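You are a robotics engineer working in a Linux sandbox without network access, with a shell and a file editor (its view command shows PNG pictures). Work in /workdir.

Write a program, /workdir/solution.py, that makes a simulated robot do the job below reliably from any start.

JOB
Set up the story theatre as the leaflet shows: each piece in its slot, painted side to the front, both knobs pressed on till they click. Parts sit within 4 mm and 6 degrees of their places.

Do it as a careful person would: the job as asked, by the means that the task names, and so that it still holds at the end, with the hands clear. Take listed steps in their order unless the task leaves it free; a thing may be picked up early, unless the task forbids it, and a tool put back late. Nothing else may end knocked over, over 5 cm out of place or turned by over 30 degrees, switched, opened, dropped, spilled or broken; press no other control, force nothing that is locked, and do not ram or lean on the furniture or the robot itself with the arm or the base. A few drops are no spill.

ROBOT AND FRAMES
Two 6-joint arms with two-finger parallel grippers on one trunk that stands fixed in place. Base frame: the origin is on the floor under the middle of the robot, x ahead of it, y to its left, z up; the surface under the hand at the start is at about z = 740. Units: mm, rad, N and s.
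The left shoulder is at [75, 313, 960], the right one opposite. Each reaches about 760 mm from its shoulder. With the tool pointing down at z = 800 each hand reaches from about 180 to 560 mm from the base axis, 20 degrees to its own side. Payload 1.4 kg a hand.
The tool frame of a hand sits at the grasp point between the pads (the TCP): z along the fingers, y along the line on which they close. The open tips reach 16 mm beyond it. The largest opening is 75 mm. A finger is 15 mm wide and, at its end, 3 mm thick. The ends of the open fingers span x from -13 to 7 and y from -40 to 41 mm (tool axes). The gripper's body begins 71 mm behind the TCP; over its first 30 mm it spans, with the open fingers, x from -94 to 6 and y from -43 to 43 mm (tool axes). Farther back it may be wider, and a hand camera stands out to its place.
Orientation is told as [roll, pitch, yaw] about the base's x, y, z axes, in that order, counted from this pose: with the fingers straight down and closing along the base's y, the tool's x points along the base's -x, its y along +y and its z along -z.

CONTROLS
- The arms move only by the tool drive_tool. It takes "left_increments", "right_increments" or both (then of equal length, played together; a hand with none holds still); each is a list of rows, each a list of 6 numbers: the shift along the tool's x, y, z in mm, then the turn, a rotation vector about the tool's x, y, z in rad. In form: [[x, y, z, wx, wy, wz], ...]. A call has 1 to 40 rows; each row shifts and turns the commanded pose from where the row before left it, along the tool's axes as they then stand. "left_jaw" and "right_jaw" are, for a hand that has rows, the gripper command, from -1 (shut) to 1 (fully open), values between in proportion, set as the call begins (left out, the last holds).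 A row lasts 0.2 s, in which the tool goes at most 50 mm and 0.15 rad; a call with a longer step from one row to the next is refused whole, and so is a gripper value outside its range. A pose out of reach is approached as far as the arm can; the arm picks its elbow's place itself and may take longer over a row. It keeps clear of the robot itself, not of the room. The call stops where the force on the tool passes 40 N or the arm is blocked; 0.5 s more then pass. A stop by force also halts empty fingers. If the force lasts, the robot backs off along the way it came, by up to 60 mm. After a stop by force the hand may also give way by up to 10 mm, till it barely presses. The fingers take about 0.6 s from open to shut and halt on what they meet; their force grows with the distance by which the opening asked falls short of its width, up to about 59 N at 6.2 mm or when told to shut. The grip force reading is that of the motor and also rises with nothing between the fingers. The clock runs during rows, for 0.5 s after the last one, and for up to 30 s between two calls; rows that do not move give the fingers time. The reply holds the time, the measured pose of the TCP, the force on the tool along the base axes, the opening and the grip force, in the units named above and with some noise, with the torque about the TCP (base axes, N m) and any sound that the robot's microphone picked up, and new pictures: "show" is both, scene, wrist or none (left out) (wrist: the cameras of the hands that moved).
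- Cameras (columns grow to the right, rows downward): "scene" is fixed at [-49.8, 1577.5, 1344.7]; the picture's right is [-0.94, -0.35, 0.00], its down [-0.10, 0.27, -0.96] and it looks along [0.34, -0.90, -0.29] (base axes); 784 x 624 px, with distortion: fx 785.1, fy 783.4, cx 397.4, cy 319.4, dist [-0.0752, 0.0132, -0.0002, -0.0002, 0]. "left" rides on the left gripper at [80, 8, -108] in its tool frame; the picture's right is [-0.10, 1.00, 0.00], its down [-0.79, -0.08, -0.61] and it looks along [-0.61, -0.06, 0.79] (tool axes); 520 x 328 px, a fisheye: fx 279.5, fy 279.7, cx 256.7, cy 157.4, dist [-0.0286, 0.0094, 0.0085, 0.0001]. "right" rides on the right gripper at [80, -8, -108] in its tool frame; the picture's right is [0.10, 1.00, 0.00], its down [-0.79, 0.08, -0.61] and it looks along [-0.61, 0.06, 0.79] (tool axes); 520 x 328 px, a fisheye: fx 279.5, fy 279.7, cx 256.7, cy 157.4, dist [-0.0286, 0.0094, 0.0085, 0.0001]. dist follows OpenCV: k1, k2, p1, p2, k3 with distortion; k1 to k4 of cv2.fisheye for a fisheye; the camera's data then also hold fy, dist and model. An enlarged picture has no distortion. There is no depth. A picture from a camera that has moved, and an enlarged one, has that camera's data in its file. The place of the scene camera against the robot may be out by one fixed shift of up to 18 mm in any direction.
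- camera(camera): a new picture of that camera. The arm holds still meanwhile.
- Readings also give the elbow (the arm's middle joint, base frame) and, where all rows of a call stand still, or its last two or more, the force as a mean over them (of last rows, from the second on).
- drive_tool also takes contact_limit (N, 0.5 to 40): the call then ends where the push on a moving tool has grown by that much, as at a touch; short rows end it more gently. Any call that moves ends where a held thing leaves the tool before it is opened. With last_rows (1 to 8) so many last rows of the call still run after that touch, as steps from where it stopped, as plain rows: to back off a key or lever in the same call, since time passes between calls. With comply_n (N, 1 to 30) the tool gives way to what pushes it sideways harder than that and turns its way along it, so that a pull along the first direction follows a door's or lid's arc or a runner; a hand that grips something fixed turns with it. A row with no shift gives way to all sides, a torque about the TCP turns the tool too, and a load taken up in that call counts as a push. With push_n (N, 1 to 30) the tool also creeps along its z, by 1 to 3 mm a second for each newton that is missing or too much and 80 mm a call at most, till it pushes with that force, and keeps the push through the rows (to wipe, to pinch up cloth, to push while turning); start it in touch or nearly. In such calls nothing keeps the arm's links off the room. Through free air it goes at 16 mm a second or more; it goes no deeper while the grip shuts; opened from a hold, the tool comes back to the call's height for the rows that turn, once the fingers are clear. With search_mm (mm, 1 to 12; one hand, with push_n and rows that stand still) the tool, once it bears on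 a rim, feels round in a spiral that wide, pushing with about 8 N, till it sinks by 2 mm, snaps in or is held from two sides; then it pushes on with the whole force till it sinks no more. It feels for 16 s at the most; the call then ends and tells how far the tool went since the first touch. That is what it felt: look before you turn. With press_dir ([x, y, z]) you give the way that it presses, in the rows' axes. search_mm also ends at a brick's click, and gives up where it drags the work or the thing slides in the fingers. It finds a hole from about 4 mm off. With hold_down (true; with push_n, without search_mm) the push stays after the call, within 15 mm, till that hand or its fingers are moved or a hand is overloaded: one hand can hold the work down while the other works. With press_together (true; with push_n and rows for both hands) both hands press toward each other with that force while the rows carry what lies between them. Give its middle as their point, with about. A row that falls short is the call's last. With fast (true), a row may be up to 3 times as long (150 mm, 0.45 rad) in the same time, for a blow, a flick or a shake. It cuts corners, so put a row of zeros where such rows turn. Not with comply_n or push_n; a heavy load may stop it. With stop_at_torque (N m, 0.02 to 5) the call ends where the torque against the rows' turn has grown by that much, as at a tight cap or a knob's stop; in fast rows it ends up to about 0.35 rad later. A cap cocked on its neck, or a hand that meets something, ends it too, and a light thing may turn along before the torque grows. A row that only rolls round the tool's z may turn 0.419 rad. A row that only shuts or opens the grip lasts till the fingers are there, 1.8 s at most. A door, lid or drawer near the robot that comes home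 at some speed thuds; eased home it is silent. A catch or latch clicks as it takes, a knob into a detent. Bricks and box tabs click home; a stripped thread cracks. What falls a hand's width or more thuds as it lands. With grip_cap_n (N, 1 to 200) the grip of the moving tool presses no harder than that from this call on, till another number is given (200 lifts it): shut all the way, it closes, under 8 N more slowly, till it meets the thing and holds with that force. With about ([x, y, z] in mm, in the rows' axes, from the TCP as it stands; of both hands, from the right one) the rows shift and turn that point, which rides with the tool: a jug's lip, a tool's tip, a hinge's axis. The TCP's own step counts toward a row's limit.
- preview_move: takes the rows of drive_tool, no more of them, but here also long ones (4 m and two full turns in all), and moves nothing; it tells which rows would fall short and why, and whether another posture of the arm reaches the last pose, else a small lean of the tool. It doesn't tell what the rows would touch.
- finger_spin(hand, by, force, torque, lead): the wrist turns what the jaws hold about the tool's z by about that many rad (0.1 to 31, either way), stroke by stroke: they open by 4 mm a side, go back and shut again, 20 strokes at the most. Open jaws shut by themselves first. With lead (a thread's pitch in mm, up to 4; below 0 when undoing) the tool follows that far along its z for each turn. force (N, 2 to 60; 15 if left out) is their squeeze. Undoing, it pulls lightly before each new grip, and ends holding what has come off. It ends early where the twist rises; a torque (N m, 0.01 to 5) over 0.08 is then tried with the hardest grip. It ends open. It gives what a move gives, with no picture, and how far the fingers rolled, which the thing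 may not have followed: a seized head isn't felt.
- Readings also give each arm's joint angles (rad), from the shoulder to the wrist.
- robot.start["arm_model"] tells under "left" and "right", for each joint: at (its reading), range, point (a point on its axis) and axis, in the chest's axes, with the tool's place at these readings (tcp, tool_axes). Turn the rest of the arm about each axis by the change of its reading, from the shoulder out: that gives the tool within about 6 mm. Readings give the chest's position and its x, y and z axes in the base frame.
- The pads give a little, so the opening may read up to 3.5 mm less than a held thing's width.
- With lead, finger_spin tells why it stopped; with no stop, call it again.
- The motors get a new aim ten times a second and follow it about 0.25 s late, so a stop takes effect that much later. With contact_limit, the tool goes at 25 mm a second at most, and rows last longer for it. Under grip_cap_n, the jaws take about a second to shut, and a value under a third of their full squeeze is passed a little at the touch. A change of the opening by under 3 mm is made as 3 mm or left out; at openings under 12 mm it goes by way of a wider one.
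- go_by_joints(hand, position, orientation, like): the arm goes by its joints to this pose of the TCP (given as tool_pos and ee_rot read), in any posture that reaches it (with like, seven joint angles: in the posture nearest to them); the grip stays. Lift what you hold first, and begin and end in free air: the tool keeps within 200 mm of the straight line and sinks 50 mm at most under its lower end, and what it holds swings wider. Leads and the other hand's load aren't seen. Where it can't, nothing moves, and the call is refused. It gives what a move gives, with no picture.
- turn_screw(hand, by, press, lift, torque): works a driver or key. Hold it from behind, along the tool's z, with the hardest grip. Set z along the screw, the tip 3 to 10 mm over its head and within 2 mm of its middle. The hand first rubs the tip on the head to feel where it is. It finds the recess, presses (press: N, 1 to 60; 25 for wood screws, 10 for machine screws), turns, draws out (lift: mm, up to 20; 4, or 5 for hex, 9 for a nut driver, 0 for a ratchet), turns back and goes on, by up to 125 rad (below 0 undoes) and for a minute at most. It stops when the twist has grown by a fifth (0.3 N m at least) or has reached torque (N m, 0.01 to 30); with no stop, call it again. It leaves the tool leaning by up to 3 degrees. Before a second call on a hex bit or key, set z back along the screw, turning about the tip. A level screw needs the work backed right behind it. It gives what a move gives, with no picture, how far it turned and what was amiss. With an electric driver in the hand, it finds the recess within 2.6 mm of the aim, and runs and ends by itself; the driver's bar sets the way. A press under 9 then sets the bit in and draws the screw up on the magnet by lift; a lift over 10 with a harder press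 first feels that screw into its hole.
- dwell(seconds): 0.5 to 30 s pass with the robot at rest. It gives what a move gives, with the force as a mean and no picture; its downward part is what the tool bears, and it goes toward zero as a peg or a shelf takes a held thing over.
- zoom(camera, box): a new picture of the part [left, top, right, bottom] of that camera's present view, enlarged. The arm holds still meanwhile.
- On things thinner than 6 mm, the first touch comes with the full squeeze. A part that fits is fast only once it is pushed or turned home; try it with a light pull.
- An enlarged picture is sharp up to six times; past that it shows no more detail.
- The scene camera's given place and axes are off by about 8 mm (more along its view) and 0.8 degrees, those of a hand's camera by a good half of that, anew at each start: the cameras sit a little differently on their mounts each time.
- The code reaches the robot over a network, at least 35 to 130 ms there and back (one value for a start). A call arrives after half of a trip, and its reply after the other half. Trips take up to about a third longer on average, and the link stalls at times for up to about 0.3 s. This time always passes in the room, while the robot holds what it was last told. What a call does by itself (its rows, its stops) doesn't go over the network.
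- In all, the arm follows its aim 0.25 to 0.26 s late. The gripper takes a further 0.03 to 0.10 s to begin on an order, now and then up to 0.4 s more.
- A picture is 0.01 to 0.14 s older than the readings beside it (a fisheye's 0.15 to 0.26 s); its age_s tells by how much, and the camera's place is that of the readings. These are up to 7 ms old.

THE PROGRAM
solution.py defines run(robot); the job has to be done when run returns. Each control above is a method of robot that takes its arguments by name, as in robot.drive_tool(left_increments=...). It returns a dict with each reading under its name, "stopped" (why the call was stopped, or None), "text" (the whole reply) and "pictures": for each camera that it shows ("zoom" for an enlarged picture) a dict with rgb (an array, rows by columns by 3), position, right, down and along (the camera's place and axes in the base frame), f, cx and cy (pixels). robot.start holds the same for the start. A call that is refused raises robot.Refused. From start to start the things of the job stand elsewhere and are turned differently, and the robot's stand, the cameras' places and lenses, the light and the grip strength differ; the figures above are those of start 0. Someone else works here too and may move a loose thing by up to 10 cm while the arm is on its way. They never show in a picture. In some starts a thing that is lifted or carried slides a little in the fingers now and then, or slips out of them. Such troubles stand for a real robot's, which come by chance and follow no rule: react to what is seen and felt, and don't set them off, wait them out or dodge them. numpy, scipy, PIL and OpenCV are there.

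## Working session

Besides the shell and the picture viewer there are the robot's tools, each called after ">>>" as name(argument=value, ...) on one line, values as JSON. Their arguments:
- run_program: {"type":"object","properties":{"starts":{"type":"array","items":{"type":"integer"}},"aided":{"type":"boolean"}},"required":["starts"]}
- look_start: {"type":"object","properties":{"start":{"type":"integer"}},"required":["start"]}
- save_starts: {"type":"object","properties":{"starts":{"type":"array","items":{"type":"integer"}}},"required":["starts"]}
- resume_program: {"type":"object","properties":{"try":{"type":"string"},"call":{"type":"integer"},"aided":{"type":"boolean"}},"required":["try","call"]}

Start 0 reads:
time: 0.0
left_tool_pos: [236.8, 492.0, 990.6]
left_ee_rot: [0.003, 0.003, 0.009]
left_ft_force: [0.0, -0.4, 1.2]
left_moment: [0.02, 0.01, 0.03]
left_finger_gap: 74.9
left_grasp_force: 0.0
left_joint angles: [-0.714, 0.079, 0.0, 1.702, 1.361, 1.576, -0.705]
left_elbow: [91.0, 327.1, 1222.9]
right_tool_pos: [278.6, -429.4, 959.4]
right_ee_rot: [-0.005, 0.012, -0.009]
right_ft_force: [1.4, -1.1, 0.5]
right_moment: [0.0, -0.01, 0.0]
right_finger_gap: 74.9
right_grasp_force: 0.1
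right_joint angles: [-0.452, 0.091, 0.0, 1.813, 1.246, 1.581, -0.443]
right_elbow: [100.2, -319.1, 1223.2]
chest position: [-0.0, 0.2, 960.0]
chest axes: [[1.0, 0.0, 0.0], [0.0, 1.0, 0.0], [0.0, 0.0, 1.0]]
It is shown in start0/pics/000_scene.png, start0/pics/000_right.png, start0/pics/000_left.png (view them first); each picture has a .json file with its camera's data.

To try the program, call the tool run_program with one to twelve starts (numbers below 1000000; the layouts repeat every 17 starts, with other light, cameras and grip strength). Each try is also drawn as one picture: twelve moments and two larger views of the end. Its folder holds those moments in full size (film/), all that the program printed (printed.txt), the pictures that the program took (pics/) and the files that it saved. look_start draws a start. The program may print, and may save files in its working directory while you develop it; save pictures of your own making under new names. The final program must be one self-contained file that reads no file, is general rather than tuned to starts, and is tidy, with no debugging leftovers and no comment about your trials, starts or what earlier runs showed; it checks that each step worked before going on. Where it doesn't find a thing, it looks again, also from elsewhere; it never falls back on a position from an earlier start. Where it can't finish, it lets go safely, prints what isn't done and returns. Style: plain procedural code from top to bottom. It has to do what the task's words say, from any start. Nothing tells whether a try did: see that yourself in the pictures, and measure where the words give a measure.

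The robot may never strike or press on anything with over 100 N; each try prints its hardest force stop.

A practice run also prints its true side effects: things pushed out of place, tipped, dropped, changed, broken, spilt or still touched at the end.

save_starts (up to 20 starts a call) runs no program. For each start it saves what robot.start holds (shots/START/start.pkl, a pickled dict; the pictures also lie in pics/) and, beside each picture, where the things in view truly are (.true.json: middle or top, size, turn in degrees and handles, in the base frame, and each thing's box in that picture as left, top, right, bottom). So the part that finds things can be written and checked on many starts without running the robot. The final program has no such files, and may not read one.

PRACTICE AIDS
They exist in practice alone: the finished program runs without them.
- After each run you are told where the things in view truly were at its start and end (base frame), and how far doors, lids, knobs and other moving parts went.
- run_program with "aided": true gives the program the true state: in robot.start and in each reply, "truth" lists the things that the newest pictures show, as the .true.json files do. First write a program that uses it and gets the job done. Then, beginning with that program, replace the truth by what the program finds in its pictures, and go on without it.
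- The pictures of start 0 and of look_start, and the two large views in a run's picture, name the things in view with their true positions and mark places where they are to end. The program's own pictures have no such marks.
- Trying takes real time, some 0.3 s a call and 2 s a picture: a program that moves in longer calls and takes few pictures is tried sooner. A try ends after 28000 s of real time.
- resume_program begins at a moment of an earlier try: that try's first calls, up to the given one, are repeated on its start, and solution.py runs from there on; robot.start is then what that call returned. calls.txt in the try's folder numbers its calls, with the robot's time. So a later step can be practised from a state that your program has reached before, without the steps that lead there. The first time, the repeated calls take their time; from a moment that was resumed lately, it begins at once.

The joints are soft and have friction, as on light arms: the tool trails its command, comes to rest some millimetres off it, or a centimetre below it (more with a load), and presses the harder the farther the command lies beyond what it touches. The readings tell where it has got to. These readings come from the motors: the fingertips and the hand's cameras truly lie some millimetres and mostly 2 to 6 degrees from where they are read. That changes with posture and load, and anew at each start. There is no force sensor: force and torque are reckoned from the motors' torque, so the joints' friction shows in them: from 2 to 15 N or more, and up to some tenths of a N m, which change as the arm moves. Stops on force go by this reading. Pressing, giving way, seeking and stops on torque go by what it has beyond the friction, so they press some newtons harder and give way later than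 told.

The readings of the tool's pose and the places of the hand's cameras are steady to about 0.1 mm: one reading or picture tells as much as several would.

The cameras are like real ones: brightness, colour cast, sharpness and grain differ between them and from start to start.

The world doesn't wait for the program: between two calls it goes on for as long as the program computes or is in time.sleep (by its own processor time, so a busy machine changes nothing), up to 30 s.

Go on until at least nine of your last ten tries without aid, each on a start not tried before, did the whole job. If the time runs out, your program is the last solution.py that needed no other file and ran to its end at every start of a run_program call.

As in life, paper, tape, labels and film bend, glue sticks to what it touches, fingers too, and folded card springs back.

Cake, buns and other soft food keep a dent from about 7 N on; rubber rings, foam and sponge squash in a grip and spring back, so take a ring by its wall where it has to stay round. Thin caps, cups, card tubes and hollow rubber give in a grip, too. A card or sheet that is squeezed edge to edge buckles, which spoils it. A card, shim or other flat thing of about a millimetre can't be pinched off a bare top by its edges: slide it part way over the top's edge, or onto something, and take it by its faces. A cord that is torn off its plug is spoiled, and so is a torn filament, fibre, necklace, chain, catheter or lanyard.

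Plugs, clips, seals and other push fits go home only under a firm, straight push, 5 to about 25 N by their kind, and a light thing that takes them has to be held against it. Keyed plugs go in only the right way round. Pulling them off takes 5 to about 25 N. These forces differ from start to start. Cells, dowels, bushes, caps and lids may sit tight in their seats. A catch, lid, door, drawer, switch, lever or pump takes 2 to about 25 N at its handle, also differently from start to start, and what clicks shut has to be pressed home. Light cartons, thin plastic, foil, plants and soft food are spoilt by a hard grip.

```bash
cd /workdir; ls -laR . | head -50; cat start0/pics/*.json; nproc; python3 -V
```

```text
.:
total 16
drwxr-xr-x  4 agent agent 4096 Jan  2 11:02 .
drwxr-xr-x 22 root  root  4096 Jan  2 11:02 ..
drwxr-xr-x  2 agent agent 4096 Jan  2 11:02 pics
drwxr-xr-x  3 agent agent 4096 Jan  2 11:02 start0

./pics:
total 8
drwxr-xr-x 2 agent agent 4096 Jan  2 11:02 .
drwxr-xr-x 4 agent agent 4096 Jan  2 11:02 ..

./start0:
total 12
drwxr-xr-x 3 agent agent 4096 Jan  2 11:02 .
drwxr-xr-x 4 agent agent 4096 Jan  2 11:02 ..
drwxr-xr-x 2 agent agent 4096 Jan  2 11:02 pics

./start0/pics:
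total 1296
drwxr-xr-x 2 agent agent   4096 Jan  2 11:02 .
drwxr-xr-x 3 agent agent   4096 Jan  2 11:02 ..
-rw-r--r-- 1 agent agent    273 Jan  1  1970 000_left.json
-rw-r--r-- 1 agent agent 241622 Jan  1  1970 000_left.png
-rw-r--r-- 1 agent agent    274 Jan  1  1970 000_right.json
-rw-r--r-- 1 agent agent 277375 Jan  1  1970 000_right.png
-rw-r--r-- 1 agent agent    275 Jan  1  1970 000_scene.json
-rw-r--r-- 1 agent agent 783572 Jan  1  1970 000_scene.png
{"position": [157.4, 499.8, 1098.2], "right": [0.0881, 0.9961, 0.0025], "down": [0.7894, -0.0713, 0.6098], "along": [0.6075, -0.0518, -0.7926], "f": 279.5, "cx": 256.7, "cy": 157.4, "fy": 279.7, "dist": [-0.0286, 0.0094, 0.0085, 0.0001], "model": "fisheye", "age_s": 0.178}{"position": [201.1, -436.6, 1067.9], "right": [-0.0894, 0.9959, -0.0053], "down": [0.7947, 0.0744, 0.6024], "along": [0.6004, 0.0497, -0.7983], "f": 279.5, "cx": 256.7, "cy": 157.4, "fy": 279.7, "dist": [-0.0286, 0.0094, 0.0085, 0.0001], "model": "fisheye", "age_s": 0.203}{"position": [-49.8, 1577.5, 1344.7], "right": [-0.9368, -0.35, 0.0], "down": [-0.1011, 0.2707, -0.9573], "along": [0.335, -0.8968, -0.2889], "f": 785.1, "cx": 397.4, "cy": 319.4, "fy": 783.4, "dist": [-0.0752, 0.0132, -0.0002, -0.0002, 0], "model": "radial", "age_s": 0.101}2
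Python 3.13.15
```

View /workdir/start0/pics/000_scene.png

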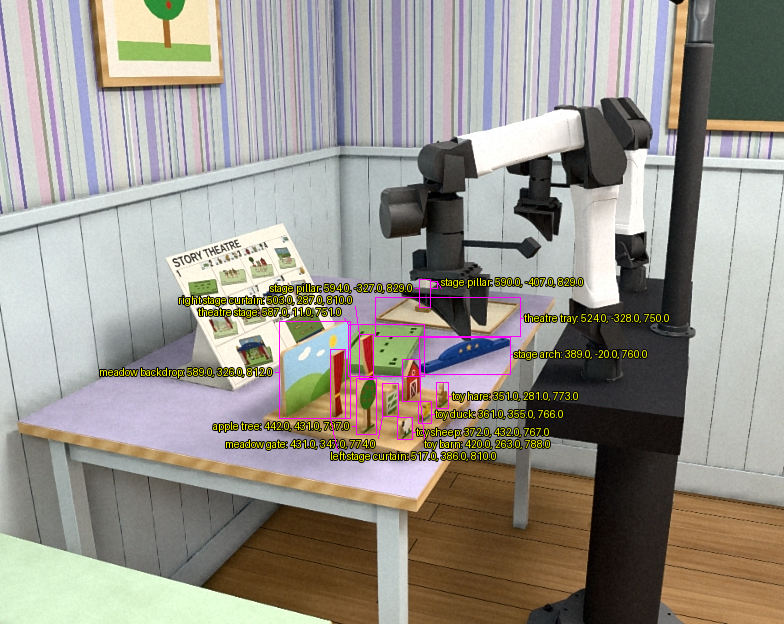

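View /workdir/start0/pics/000_right.png

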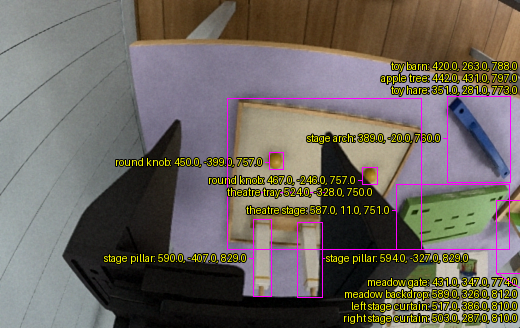

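View /workdir/start0/pics/000_left.png

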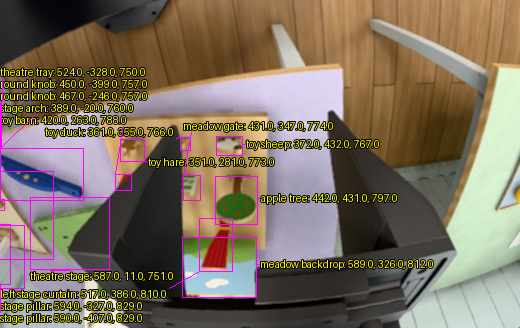

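>>> save_starts(starts=[0,1,2,3,4,5,6,7,8,9,10,11,12,13,14,15,16])

```text
shots/0: start.pkl, pics/000_scene.true.json, pics/000_right.true.json, pics/000_left.true.json
shots/1: start.pkl, pics/000_scene.true.json, pics/000_right.true.json, pics/000_left.true.json
shots/2: start.pkl, pics/000_scene.true.json, pics/000_right.true.json, pics/000_left.true.json
shots/3: start.pkl, pics/000_scene.true.json, pics/000_right.true.json, pics/000_left.true.json
shots/4: start.pkl, pics/000_scene.true.json, pics/000_right.true.json, pics/000_left.true.json
shots/5: start.pkl, pics/000_scene.true.json, pics/000_right.true.json, pics/000_left.true.json
shots/6: start.pkl, pics/000_scene.true.json, pics/000_right.true.json, pics/000_left.true.json
shots/7: start.pkl, pics/000_scene.true.json, pics/000_right.true.json, pics/000_left.true.json
shots/8: start.pkl, pics/000_scene.true.json, pics/000_right.true.json, pics/000_left.true.json
shots/9: start.pkl, pics/000_scene.true.json, pics/000_right.true.json, pics/000_left.true.json
shots/10: start.pkl, pics/000_scene.true.json, pics/000_right.true.json, pics/000_left.true.json
shots/11: start.pkl, pics/000_scene.true.json, pics/000_right.true.json, pics/000_left.true.json
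shots/12: start.pkl, pics/000_scene.true.json, pics/000_right.true.json, pics/000_left.true.json
shots/13: start.pkl, pics/000_scene.true.json, pics/000_right.true.json, pics/000_left.true.json
shots/14: start.pkl, pics/000_scene.true.json, pics/000_right.true.json, pics/000_left.true.json
shots/15: start.pkl, pics/000_scene.true.json, pics/000_right.true.json, pics/000_left.true.json
shots/16: start.pkl, pics/000_scene.true.json, pics/000_right.true.json, pics/000_left.true.json
```

>>> look_start(start=1)

```text
time: 0.0
left_tool_pos: [272.2, 37.3, 962.0]
left_ee_rot: [-0.004, -0.009, -0.009]
left_ft_force: [0.3, 0.6, -0.1]
left_moment: [0.0, 0.02, 0.01]
left_finger_gap: 75.0
left_grasp_force: 0.1
left_joint angles: [0.801, 0.36, 0.0, 1.47, 1.304, 1.576, 0.792]
left_elbow: [139.0, 218.9, 1206.9]
right_tool_pos: [280.8, -180.2, 1007.1]
right_ee_rot: [0.009, -0.002, 0.007]
right_ft_force: [-0.4, -0.2, -1.1]
right_moment: [0.03, 0.03, 0.02]
right_finger_gap: 75.0
right_grasp_force: 0.1
right_joint angles: [0.422, 0.072, 0.0, 1.644, 1.422, 1.564, 0.415]
right_elbow: [94.9, -283.9, 1222.9]
chest position: [0.1, -0.1, 960.0]
chest axes: [[1.0, 0.0, 0.0], [0.0, 1.0, 0.0], [0.0, 0.0, 1.0]]
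pictures: runs/002_start1/pics/000_scene.png, runs/002_start1/pics/000_right.png, runs/002_start1/pics/000_left.png
```

```bash
cd /workdir; cat shots/0/pics/000_scene.true.json; echo; cat shots/0/pics/000_right.true.json; echo; python3 -c "
import pickle
s=pickle.load(open('shots/0/start.pkl','rb'))
for k,v in s.items():
    if k!='pictures': print(k,':',v)
for k,v in s['pictures'].items(): print(k,{a:(b if a!='rgb' else b.shape) for a,b in v.items()})
"; pip list 2>/dev/null
```

```text
{"time_s": 0.0, "things": [{"name": "theatre stage", "centre": [587.0, 11.0, 751.0], "size": [280.0, 156.0, 22.0], "yaw": -81.0, "tilt": 0, "foot_top_z": [740.0, 762.0], "box": [348, 324, 424, 376]}, {"name": "toy sheep", "centre": [372.0, 432.0, 767.0], "size": [38.0, 8.0, 46.0], "yaw": -98.0, "tilt": 0, "foot_top_z": [744.0, 789.0], "box": [397, 417, 412, 439]}, {"name": "toy duck", "centre": [361.0, 355.0, 766.0], "size": [37.0, 8.0, 44.0], "yaw": -98.0, "tilt": 0, "foot_top_z": [744.0, 788.0], "box": [418, 401, 431, 423]}, {"name": "toy hare", "centre": [351.0, 281.0, 773.0], "size": [36.0, 8.0, 59.0], "yaw": -98.0, "tilt": 0, "foot_top_z": [744.0, 803.0], "box": [436, 382, 448, 408]}, {"name": "apple tree", "centre": [442.0, 431.0, 797.0], "size": [56.0, 8.0, 107.0], "yaw": -98.0, "tilt": 0, "foot_top_z": [744.0, 851.0], "box": [356, 378, 376, 434]}, {"name": "meadow gate", "centre": [431.0, 347.0, 774.0], "size": [44.0, 8.0, 60.0], "yaw": -98.0, "tilt": 0, "foot_top_z": [744.0, 804.0], "box": [382, 383, 398, 416]}, {"name": "toy barn", "centre": [420.0, 263.0, 788.0], "size": [56.0, 8.0, 88.0], "yaw": -98.0, "tilt": 0, "foot_top_z": [744.0, 832.0], "box": [402, 359, 420, 401]}, {"name": "meadow backdrop", "centre": [589.0, 326.0, 812.0], "size": [220.0, 8.0, 137.0], "yaw": -98.0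, "tilt": 0, "foot_top_z": [744.0, 881.0], "box": [279, 321, 350, 418]}, {"name": "left stage curtain", "centre": [517.0, 386.0, 810.0], "size": [38.0, 8.0, 132.0], "yaw": -98.0, "tilt": 0, "foot_top_z": [744.0, 876.0], "box": [330, 349, 345, 418]}, {"name": "right stage curtain", "centre": [503.0, 287.0, 810.0], "size": [38.0, 8.0, 132.0], "yaw": -98.0, "tilt": 0, "foot_top_z": [744.0, 876.0], "box": [359, 334, 373, 379]}, {"name": "stage arch", "centre": [389.0, -20.0, 760.0], "size": [270.0, 22.0, 40.0], "yaw": -118.0, "tilt": 0, "foot_top_z": [740.0, 780.0], "box": [419, 337, 510, 374]}, {"name": "stage pillar", "centre": [594.0, -327.0, 829.0], "size": [22.0, 22.0, 162.0], "yaw": -93.0, "tilt": 0, "foot_top_z": [748.0, 910.0], "box": [419, 279, 430, 307]}, {"name": "stage pillar", "centre": [590.0, -407.0, 829.0], "size": [22.0, 22.0, 162.0], "yaw": -93.0, "tilt": 0, "foot_top_z": [748.0, 910.0], "box": [430, 281, 437, 288]}, {"name": "round knob", "centre": [467.0, -246.0, 757.0], "size": [21.0, 20.0, 22.0], "yaw": 58.0, "tilt": 0, "foot_top_z": [746.0, 768.0]}, {"name": "round knob", "centre": [450.0, -399.0, 757.0], "size": [21.0, 20.0, 22.0], "yaw": -93.0, "tilt": 0, "foot_top_z": [746.0, 768.0]}, {"name": "theatre tray", "centre": [524.0, -328.0, 750.0], "size": [270.0, 310.0, 20.0], "yaw": -93.0, "tilt": 0, "foot_top_z": [740.0, 760.0], "box": [375, 297, 520, 336]}]}
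{"time_s": 0.0, "things": [{"name": "theatre stage", "centre": [587.0, 11.0, 751.0], "size": [280.0, 156.0, 22.0], "yaw": -81.0, "tilt": 0, "foot_top_z": [740.0, 762.0], "box": [396, 184, 509, 249]}, {"name": "toy sheep", "centre": [372.0, 432.0, 767.0], "size": [38.0, 8.0, 46.0], "yaw": -98.0, "tilt": 0, "foot_top_z": [744.0, 789.0]}, {"name": "toy duck", "centre": [361.0, 355.0, 766.0], "size": [37.0, 8.0, 44.0], "yaw": -98.0, "tilt": 0, "foot_top_z": [744.0, 788.0]}, {"name": "toy hare", "centre": [351.0, 281.0, 773.0], "size": [36.0, 8.0, 59.0], "yaw": -98.0, "tilt": 0, "foot_top_z": [744.0, 803.0], "box": [564, 143, 573, 154]}, {"name": "apple tree", "centre": [442.0, 431.0, 797.0], "size": [56.0, 8.0, 107.0], "yaw": -98.0, "tilt": 0, "foot_top_z": [744.0, 851.0], "box": [567, 174, 573, 182]}, {"name": "meadow gate", "centre": [431.0, 347.0, 774.0], "size": [44.0, 8.0, 60.0], "yaw": -98.0, "tilt": 0, "foot_top_z": [744.0, 804.0], "box": [556, 169, 573, 190]}, {"name": "toy barn", "centre": [420.0, 263.0, 788.0], "size": [56.0, 8.0, 88.0], "yaw": -98.0, "tilt": 0, "foot_top_z": [744.0, 832.0], "box": [543, 164, 569, 195]}, {"name": "meadow backdrop", "centre": [589.0, 326.0, 812.0], "size": [220.0, 8.0, 137.0], "yaw": -98.0, "tilt": 0, "foot_top_z": [744.0, 881.0], "box": [496, 200, 565, 273]}, {"name": "left stage curtain", "centre": [517.0, 386.0, 810.0], "size": [38.0, 8.0, 132.0], "yaw": -98.0, "tilt": 0, "foot_top_z": [744.0, 876.0], "box": [542, 191, 572, 238]}, {"name": "right stage curtain", "centre": [503.0, 287.0, 810.0], "size": [38.0, 8.0, 132.0], "yaw": -98.0, "tilt": 0, "foot_top_z": [744.0, 876.0], "box": [526, 186, 567, 242]}, {"name": "stage arch", "centre": [389.0, -20.0, 760.0], "size": [270.0, 22.0, 40.0], "yaw": -118.0, "tilt": 0, "foot_top_z": [740.0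, 780.0], "box": [447, 96, 510, 182]}, {"name": "stage pillar", "centre": [594.0, -327.0, 829.0], "size": [22.0, 22.0, 162.0], "yaw": -93.0, "tilt": 0, "foot_top_z": [748.0, 910.0], "box": [297, 222, 322, 297]}, {"name": "stage pillar", "centre": [590.0, -407.0, 829.0], "size": [22.0, 22.0, 162.0], "yaw": -93.0, "tilt": 0, "foot_top_z": [748.0, 910.0], "box": [253, 219, 271, 296]}, {"name": "round knob", "centre": [467.0, -246.0, 757.0], "size": [21.0, 20.0, 22.0], "yaw": 58.0, "tilt": 0, "foot_top_z": [746.0, 768.0], "box": [362, 167, 377, 184]}, {"name": "round knob", "centre": [450.0, -399.0, 757.0], "size": [21.0, 20.0, 22.0], "yaw": -93.0, "tilt": 0, "foot_top_z": [746.0, 768.0], "box": [269, 152, 283, 169]}, {"name": "theatre tray", "centre": [524.0, -328.0, 750.0], "size": [270.0, 310.0, 20.0], "yaw": -93.0, "tilt": 0, "foot_top_z": [740.0, 760.0], "box": [227, 98, 421, 249]}]}
stopped : None
text : time: 0.0
left_tool_pos: [236.8, 492.0, 990.6]
left_ee_rot: [0.003, 0.003, 0.009]
left_ft_force: [0.0, -0.4, 1.2]
left_moment: [0.02, 0.01, 0.03]
left_finger_gap: 74.9
left_grasp_force: 0.0
left_joint angles: [-0.714, 0.079, 0.0, 1.702, 1.361, 1.576, -0.705]
left_elbow: [91.0, 327.1, 1222.9]
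right_tool_pos: [278.6, -429.4, 959.4]
right_ee_rot: [-0.005, 0.012, -0.009]
right_ft_force: [1.4, -1.1, 0.5]
right_moment: [0.0, -0.01, 0.0]
right_finger_gap: 74.9
right_grasp_force: 0.1
right_joint angles: [-0.452, 0.091, 0.0, 1.813, 1.246, 1.581, -0.443]
right_elbow: [100.2, -319.1, 1223.2]
chest position: [-0.0, 0.2, 960.0]
chest axes: [[1.0, 0.0, 0.0], [0.0, 1.0, 0.0], [0.0, 0.0, 1.0]]
time : 0.0
left_tool_pos : [236.8, 492.0, 990.6]
left_ee_rot : [0.003, 0.003, 0.009]
left_ft_force : [0.0, -0.4, 1.2]
left_moment : [0.02, 0.01, 0.03]
left_finger_gap : 74.9
left_grasp_force : 0.0
left_joint angles : [-0.714, 0.079, 0.0, 1.702, 1.361, 1.576, -0.705]
left_elbow : [91.0, 327.1, 1222.9]
right_tool_pos : [278.6, -429.4, 959.4]
right_ee_rot : [-0.005, 0.012, -0.009]
right_ft_force : [1.4, -1.1, 0.5]
right_moment : [0.0, -0.01, 0.0]
right_finger_gap : 74.9
right_grasp_force : 0.1
right_joint angles : [-0.452, 0.091, 0.0, 1.813, 1.246, 1.581, -0.443]
right_elbow : [100.2, -319.1, 1223.2]
chest position : [-0.0, 0.2, 960.0]
chest axes : [[1.0, 0.0, 0.0], [0.0, 1.0, 0.0], [0.0, 0.0, 1.0]]
arm_model : {'left': {'at': [-0.71367, 0.07906, 0.0, 1.70187, 1.36083, 1.57586, -0.70459], 'range': [[-2.58309, 3.01942], [-1.53589, 2.05949], [0.0, 0.0], [0.03491, 3.05433], [-1.53589, 1.53589], [0.03491, 3.10669], [-2.05949, 2.05949]], 'point': [[60.0, 300.0, -40.9], [75.1, 313.1, 0.0], [75.1, 313.1, 0.0], [90.9, 326.7, 263.2], [281.5, 491.7, 270.8], [311.3, 517.6, 196.8], [281.4, 491.9, 161.5]], 'axis': [[0.0, 0.0, -1.0], [-0.6546, 0.756, 0.0], [0.0, 0.0, 0.0], [-0.6546, 0.756, 0.0], [-0.6546, 0.756, 0.0], [0.756, 0.6546, 0.0001], [0.0033, -0.0039, 1.0]], 'slides': [False, False, False, False, False, False, False], 'tcp': [236.9, 492.0, 30.6], 'tool_axes': [[-1.0, -0.0091, 0.0032], [-0.0091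, 1.0, 0.0039], [-0.0033, 0.0039, -1.0]]}, 'right': {'at': [-0.45291, 0.09076, 0.0, 1.8141, 1.24547, 1.58057, -0.44401], 'range': [[-2.58309, 3.01942], [-1.53589, 2.05949], [0.0, 0.0], [0.03491, 3.05433], [-1.53589, 1.53589], [0.03491, 3.10669], [-2.05949, 2.05949]], 'point': [[60.0, -300.0, -40.9], [78.0, -308.7, 0.0], [78.0, -308.7, 0.0], [99.5, -319.2, 262.9], [325.3, -429.1, 239.3], [360.2, -446.1, 164.9], [324.3, -429.0, 130.0]], 'axis': [[0.0, 0.0, 1.0], [0.4376, 0.8992, 0.0], [0.0, 0.0, 0.0], [0.4376, 0.8992, 0.0], [0.4376, 0.8992, 0.0], [-0.8992, 0.4375, 0.0087], [-0.0121, -0.005, -0.9999]], 'slides': [False, False, False, False, False, False, False], 'tcp': [278.7, -429.3, -0.5], 'tool_axes': [[-0.9999, 0.0088, 0.0121], [0.0087, 1.0, -0.0051], [-0.0121, -0.005, -0.9999]]}}
scene {'position': array([ -49.8, 1577.5, 1344.7]), 'right': array([-0.9368, -0.35  ,  0.    ]), 'down': array([-0.1011,  0.2707, -0.9573]), 'along': array([ 0.335 , -0.8968, -0.2889]), 'f': 785.1, 'cx': 397.4, 'cy': 319.4, 'fy': 783.4, 'dist': array([-0.0752,  0.0132, -0.0002, -0.0002,  0.    ]), 'model': 'radial', 'age_s': 0.101, 'rgb': (624, 784, 3)}
right {'position': array([ 201.1, -436.6, 1067.9]), 'right': array([-0.0894,  0.9959, -0.0053]), 'down': array([0.7947, 0.0744, 0.6024]), 'along': array([ 0.6004,  0.0497, -0.7983]), 'f': 279.5, 'cx': 256.7, 'cy': 157.4, 'fy': 279.7, 'dist': array([-0.0286,  0.0094,  0.0085,  0.0001]), 'model': 'fisheye', 'age_s': 0.203, 'rgb': (328, 520, 3)}
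left {'position': array([ 157.4,  499.8, 1098.2]), 'right': array([0.0881, 0.9961, 0.0025]), 'down': array([ 0.7894, -0.0713,  0.6098]), 'along': array([ 0.6075, -0.0518, -0.7926]), 'f': 279.5, 'cx': 256.7, 'cy': 157.4, 'fy': 279.7, 'dist': array([-0.0286,  0.0094,  0.0085,  0.0001]), 'model': 'fisheye', 'age_s': 0.178, 'rgb': (328, 520, 3)}
```

View /workdir/runs/002_start1/pics/000_scene.png

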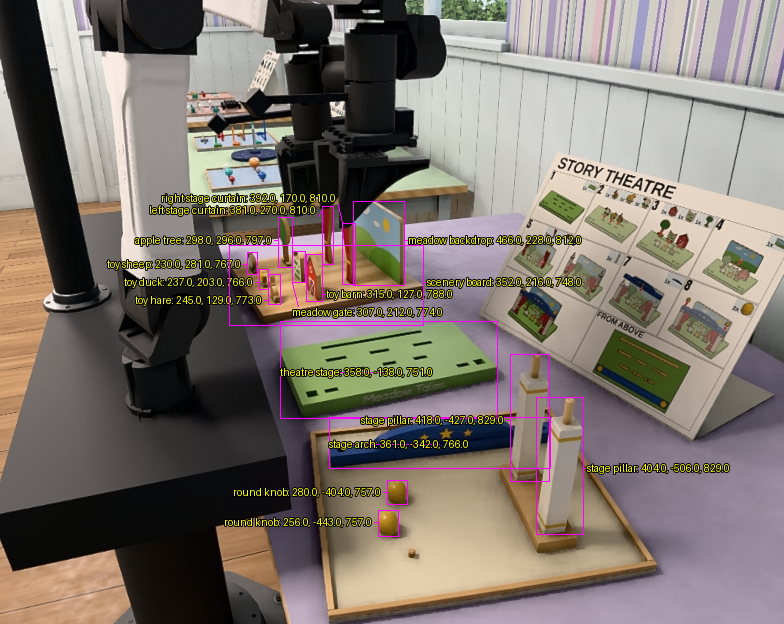

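```bash
cd /workdir; mkdir -p v; python3 -c "
import pickle,numpy as np,cv2,json
ims=[]
for i in range(17):
    s=pickle.load(open(f'shots/{i}/start.pkl','rb'))
    im=s['pictures']['scene']['rgb'][:,:,::-1].copy()
    cv2.putText(im,str(i),(10,40),0,1.4,(0,0,255),3)
    ims.append(im)
    p=s['pictures']['scene']
    print(i,im.shape,p['position'],p['along'],p['f'],s['left_tool_pos'],s['right_tool_pos'],s['chest position'], s['pictures']['left']['f'], s['pictures']['left']['rgb'].shape)
    th={}
    for c in ['scene','left','right']:
        for t in json.load(open(f'shots/{i}/pics/000_{c}.true.json'))['things']:
            th[(t['name'],tuple(t['centre']))]=t
    for k,t in sorted(th.items()): print('    ',t['name'],t['centre'],t['size'],t['yaw'],t['tilt']) if i<3 or t['name'] in('theatre stage','scenery board','theatre tray','stage arch') else 0
ims+= [np.zeros_like(ims[0])]*3
for j in range(5):
    a=ims[j*4:j*4+4]
    cv2.imwrite(f'v/sc{j}.png',np.vstack([np.hstack(a[:2]),np.hstack(a[2:])]))
"
```

```text
0 (624, 784, 3) [ -49.8 1577.5 1344.7] [ 0.335  -0.8968 -0.2889] 785.1 [236.8, 492.0, 990.6] [278.6, -429.4, 959.4] [-0.0, 0.2, 960.0] 279.5 (328, 520, 3)
     apple tree [442.0, 431.0, 797.0] [56.0, 8.0, 107.0] -98.0 0
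     left stage curtain [517.0, 386.0, 810.0] [38.0, 8.0, 132.0] -98.0 0
     meadow backdrop [589.0, 326.0, 812.0] [220.0, 8.0, 137.0] -98.0 0
     meadow gate [431.0, 347.0, 774.0] [44.0, 8.0, 60.0] -98.0 0
     right stage curtain [503.0, 287.0, 810.0] [38.0, 8.0, 132.0] -98.0 0
     round knob [450.0, -399.0, 757.0] [21.0, 20.0, 22.0] -93.0 0
     round knob [467.0, -246.0, 757.0] [21.0, 20.0, 22.0] 58.0 0
     stage arch [389.0, -20.0, 760.0] [270.0, 22.0, 40.0] -118.0 0
     stage pillar [590.0, -407.0, 829.0] [22.0, 22.0, 162.0] -93.0 0
     stage pillar [594.0, -327.0, 829.0] [22.0, 22.0, 162.0] -93.0 0
     theatre stage [587.0, 11.0, 751.0] [280.0, 156.0, 22.0] -81.0 0
     theatre tray [524.0, -328.0, 750.0] [270.0, 310.0, 20.0] -93.0 0
     toy barn [420.0, 263.0, 788.0] [56.0, 8.0, 88.0] -98.0 0
     toy duck [361.0, 355.0, 766.0] [37.0, 8.0, 44.0] -98.0 0
     toy hare [351.0, 281.0, 773.0] [36.0, 8.0, 59.0] -98.0 0
     toy sheep [372.0, 432.0, 767.0] [38.0, 8.0, 46.0] -98.0 0
1 (624, 784, 3) [ 101.  -894.  1215.7] [ 0.296   0.8415 -0.452 ] 637.1 [272.2, 37.3, 962.0] [280.8, -180.2, 1007.1] [0.1, -0.1, 960.0] 279.5 (328, 520, 3)
     apple tree [298.0, 296.0, 797.0] [56.0, 8.0, 107.0] -84.0 0
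     left stage curtain [381.0, 270.0, 810.0] [38.0, 8.0, 132.0] -84.0 0
     meadow backdrop [466.0, 228.0, 812.0] [220.0, 8.0, 137.0] -84.0 0
     meadow gate [307.0, 212.0, 774.0] [44.0, 8.0, 60.0] -84.0 0
     right stage curtain [392.0, 170.0, 810.0] [38.0, 8.0, 132.0] -84.0 0
     round knob [256.0, -443.0, 757.0] [21.0, 20.0, 22.0] -52.0 0
     round knob [280.0, -404.0, 757.0] [21.0, 20.0, 22.0] -100.0 0
     scenery board [352.0, 216.0, 748.0] [260.0, 300.0, 16.0] -84.0 0
     stage arch [361.0, -342.0, 766.0] [270.0, 22.0, 40.0] -10.0 0
     stage pillar [404.0, -506.0, 829.0] [22.0, 22.0, 162.0] -100.0 0
     stage pillar [418.0, -427.0, 829.0] [22.0, 22.0, 162.0] -100.0 0
     theatre stage [358.0, -138.0, 751.0] [280.0, 156.0, 22.0] 0.0 0
     toy barn [315.0, 127.0, 788.0] [56.0, 8.0, 88.0] -84.0 0
     toy duck [237.0, 203.0, 766.0] [37.0, 8.0, 44.0] -84.0 0
     toy hare [245.0, 129.0, 773.0] [36.0, 8.0, 59.0] -84.0 0
     toy sheep [230.0, 281.0, 767.0] [38.0, 8.0, 46.0] -84.0 0
2 (624, 784, 3) [ 147.7 -747.4 1188.3] [ 0.377   0.8282 -0.4148] 697.3 [367.5, 280.3, 962.2] [271.2, -44.5, 961.6] [-0.2, -0.1, 960.1] 279.5 (328, 520, 3)
     apple tree [402.0, 469.0, 797.0] [56.0, 8.0, 107.0] -73.0 0
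     left stage curtain [489.0, 459.0, 810.0] [38.0, 8.0, 132.0] -73.0 0
     meadow backdrop [580.0, 434.0, 812.0] [220.0, 8.0, 137.0] -73.0 0
     meadow gate [427.0, 387.0, 774.0] [44.0, 8.0, 60.0] -73.0 0
     right stage curtain [518.0, 363.0, 810.0] [38.0, 8.0, 132.0] -73.0 0
     round knob [416.0, -317.0, 757.0] [21.0, 20.0, 22.0] 25.0 0
     round knob [423.0, -260.0, 757.0] [21.0, 20.0, 22.0] -91.0 0
     scenery board [470.0, 401.0, 748.0] [260.0, 300.0, 16.0] -73.0 0
     stage arch [284.0, -197.0, 760.0] [270.0, 22.0, 40.0] 88.0 0
     stage pillar [562.0, -341.0, 829.0] [22.0, 22.0, 162.0] -91.0 0
     stage pillar [563.0, -261.0, 829.0] [22.0, 22.0, 162.0] -91.0 0
     theatre stage [533.0, 52.0, 751.0] [280.0, 156.0, 22.0] -84.0 0
     toy barn [452.0, 306.0, 788.0] [56.0, 8.0, 88.0] -73.0 0
     toy duck [360.0, 366.0, 766.0] [37.0, 8.0, 44.0] -73.0 0
     toy hare [382.0, 294.0, 773.0] [36.0, 8.0, 59.0] -73.0 0
     toy sheep [337.0, 441.0, 767.0] [38.0, 8.0, 46.0] -73.0 0
3 (624, 784, 3) [  38.7  906.1 1061. ] [ 0.3361 -0.9087 -0.2477] 634.8 [303.0, 255.9, 1000.5] [299.4, -390.1, 959.7] [-0.1, 0.1, 960.1] 279.5 (328, 520, 3)
     stage arch [347.0, -188.0, 766.0] [270.0, 22.0, 40.0] 0.0 0
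     theatre stage [318.0, 9.0, 751.0] [280.0, 156.0, 22.0] -173.0 0
     theatre tray [347.0, -268.0, 750.0] [270.0, 310.0, 20.0] -90.0 0
4 (624, 784, 3) [ 551.9  891.6 1266.5] [-0.0351 -0.9042 -0.4256] 785.1 [259.2, 463.8, 1010.3] [262.9, -460.4, 962.1] [0.1, 0.0, 960.1] 279.5 (328, 520, 3)
     stage arch [447.0, -199.0, 760.0] [270.0, 22.0, 40.0] 180.0 0
     theatre stage [466.0, -43.0, 751.0] [280.0, 156.0, 22.0] -161.0 0
     theatre tray [508.0, -365.0, 750.0] [270.0, 310.0, 20.0] -89.0 0
5 (624, 784, 3) [   6.8 -773.3 1107.6] [ 0.4664  0.8353 -0.2911] 615.7 [329.2, 221.0, 961.6] [313.0, -115.5, 990.4] [0.1, -0.1, 960.0] 279.5 (328, 520, 3)
     scenery board [431.0, 332.0, 748.0] [260.0, 300.0, 16.0] -88.0 0
     stage arch [460.0, -268.0, 766.0] [270.0, 22.0, 40.0] 6.0 0
     theatre stage [466.0, 6.0, 751.0] [280.0, 156.0, 22.0] 136.0 0
6 (624, 784, 3) [-214.2  671.8 1068.9] [ 0.6765 -0.7067 -0.2073] 761.4 [259.1, 464.8, 962.0] [261.5, -457.6, 961.0] [-0.0, -0.2, 959.9] 279.5 (328, 520, 3)
     stage arch [376.0, -324.0, 766.0] [270.0, 22.0, 40.0] 18.0 0
     theatre stage [375.0, -52.0, 751.0] [280.0, 156.0, 22.0] 32.0 0
     theatre tray [400.0, -400.0, 750.0] [270.0, 310.0, 20.0] -72.0 0
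7 (624, 784, 3) [ 421.  -716.3 1275.2] [ 0.0294  0.8649 -0.501 ] 640.3 [213.3, 511.0, 1026.1] [266.9, -63.4, 962.0] [-0.1, -0.0, 960.0] 279.5 (328, 520, 3)
     stage arch [450.0, -167.0, 766.0] [270.0, 22.0, 40.0] 6.0 0
     theatre stage [409.0, 51.0, 751.0] [280.0, 156.0, 22.0] 171.0 0
     theatre tray [458.0, -246.0, 750.0] [270.0, 310.0, 20.0] -84.0 0
8 (624, 784, 3) [ -27.5 -712.9 1170.8] [ 0.524   0.7644 -0.3757] 628.6 [255.9, 469.8, 961.6] [321.1, -90.7, 962.4] [-0.0, -0.0, 959.9] 279.5 (328, 520, 3)
     stage arch [388.0, -40.0, 760.0] [270.0, 22.0, 40.0] 91.0 0
     theatre stage [570.0, -38.0, 751.0] [280.0, 156.0, 22.0] 179.0 0
     theatre tray [480.0, -330.0, 750.0] [270.0, 310.0, 20.0] -89.0 0
9 (624, 784, 3) [  97.   953.9 1060.7] [ 0.3872 -0.89   -0.2407] 641.6 [186.3, 525.7, 996.3] [273.0, 11.3, 962.7] [-0.1, 0.0, 960.0] 279.5 (328, 520, 3)
     scenery board [437.0, 446.0, 748.0] [260.0, 300.0, 16.0] -87.0 0
     stage arch [311.0, 96.0, 760.0] [270.0, 22.0, 40.0] -93.0 0
     theatre stage [531.0, 152.0, 751.0] [280.0, 156.0, 22.0] 179.0 0
10 (624, 784, 3) [ 324.3 -681.8 1268.5] [ 0.1237  0.8333 -0.5388] 644.1 [288.6, 365.8, 961.6] [271.3, 28.9, 983.5] [-0.2, -0.2, 959.9] 279.5 (328, 520, 3)
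     scenery board [404.0, 450.0, 748.0] [260.0, 300.0, 16.0] -105.0 0
     stage arch [411.0, -134.0, 766.0] [270.0, 22.0, 40.0] 0.0 0
     theatre stage [380.0, 89.0, 751.0] [280.0, 156.0, 22.0] 34.0 0
11 (624, 784, 3) [ 310.3  858.4 1270.4] [ 0.1786 -0.8474 -0.5001] 691.2 [332.0, 216.8, 993.3] [272.7, -31.1, 961.9] [-0.1, -0.1, 960.0] 279.5 (328, 520, 3)
     scenery board [521.0, 352.0, 748.0] [260.0, 300.0, 16.0] -84.0 0
     stage arch [550.0, -130.0, 766.0] [270.0, 22.0, 40.0] -14.0 0
     theatre stage [546.0, 81.0, 751.0] [280.0, 156.0, 22.0] -8.0 0
12 (624, 784, 3) [ 279.3    5.  1834.8] [ 0.1844  0.0225 -0.9826] 576.0 [261.1, 463.0, 960.9] [259.3, -460.3, 961.0] [-0.0, 0.0, 960.1] 279.5 (328, 520, 3)
     stage arch [532.0, -301.0, 766.0] [270.0, 22.0, 40.0] 5.0 0
     theatre stage [480.0, -55.0, 751.0] [280.0, 156.0, 22.0] 98.0 0
     theatre tray [538.0, -380.0, 750.0] [270.0, 310.0, 20.0] -85.0 0
13 (624, 784, 3) [-163.5  695.7 1165.6] [ 0.6026 -0.7204 -0.3433] 757.8 [275.6, 437.8, 987.2] [306.2, -132.4, 962.1] [-0.0, -0.0, 960.0] 279.5 (328, 520, 3)
     scenery board [393.0, 240.0, 748.0] [260.0, 300.0, 16.0] -95.0 0
     stage arch [384.0, -376.0, 766.0] [270.0, 22.0, 40.0] -6.0 0
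     theatre stage [373.0, -110.0, 751.0] [280.0, 156.0, 22.0] 36.0 0
14 (624, 784, 3) [ 165.1 -770.6 1190.5] [ 0.3445  0.8365 -0.4261] 697.7 [299.9, 550.5, 961.5] [310.3, -126.2, 997.9] [0.1, -0.1, 960.2] 279.5 (328, 520, 3)
     scenery board [460.0, 295.0, 748.0] [260.0, 300.0, 16.0] -100.0 0
     stage arch [483.0, -235.0, 766.0] [270.0, 22.0, 40.0] -9.0 0
     theatre stage [425.0, -5.0, 751.0] [280.0, 156.0, 22.0] -26.0 0
15 (624, 784, 3) [-165.4  762.9 1271.7] [ 0.6507 -0.6253 -0.4308] 785.1 [268.5, 582.4, 962.3] [269.9, -49.5, 961.8] [-0.0, -0.2, 959.9] 279.5 (328, 520, 3)
     scenery board [474.0, 397.0, 748.0] [260.0, 300.0, 16.0] -93.0 0
     stage arch [503.0, -218.0, 766.0] [270.0, 22.0, 40.0] -3.0 0
     theatre stage [540.0, 50.0, 751.0] [280.0, 156.0, 22.0] 89.0 0
16 (624, 784, 3) [  40.   929.7 1077.5] [ 0.5381 -0.8025 -0.2576] 735.3 [303.7, 329.2, 961.6] [272.5, 9.0, 962.9] [-0.1, -0.0, 960.0] 279.5 (328, 520, 3)
     scenery board [447.0, 449.0, 748.0] [260.0, 300.0, 16.0] -81.0 0
     stage arch [484.0, -140.0, 766.0] [270.0, 22.0, 40.0] 8.0 0
     theatre stage [356.0, 142.0, 751.0] [280.0, 156.0, 22.0] 90.0 0
```

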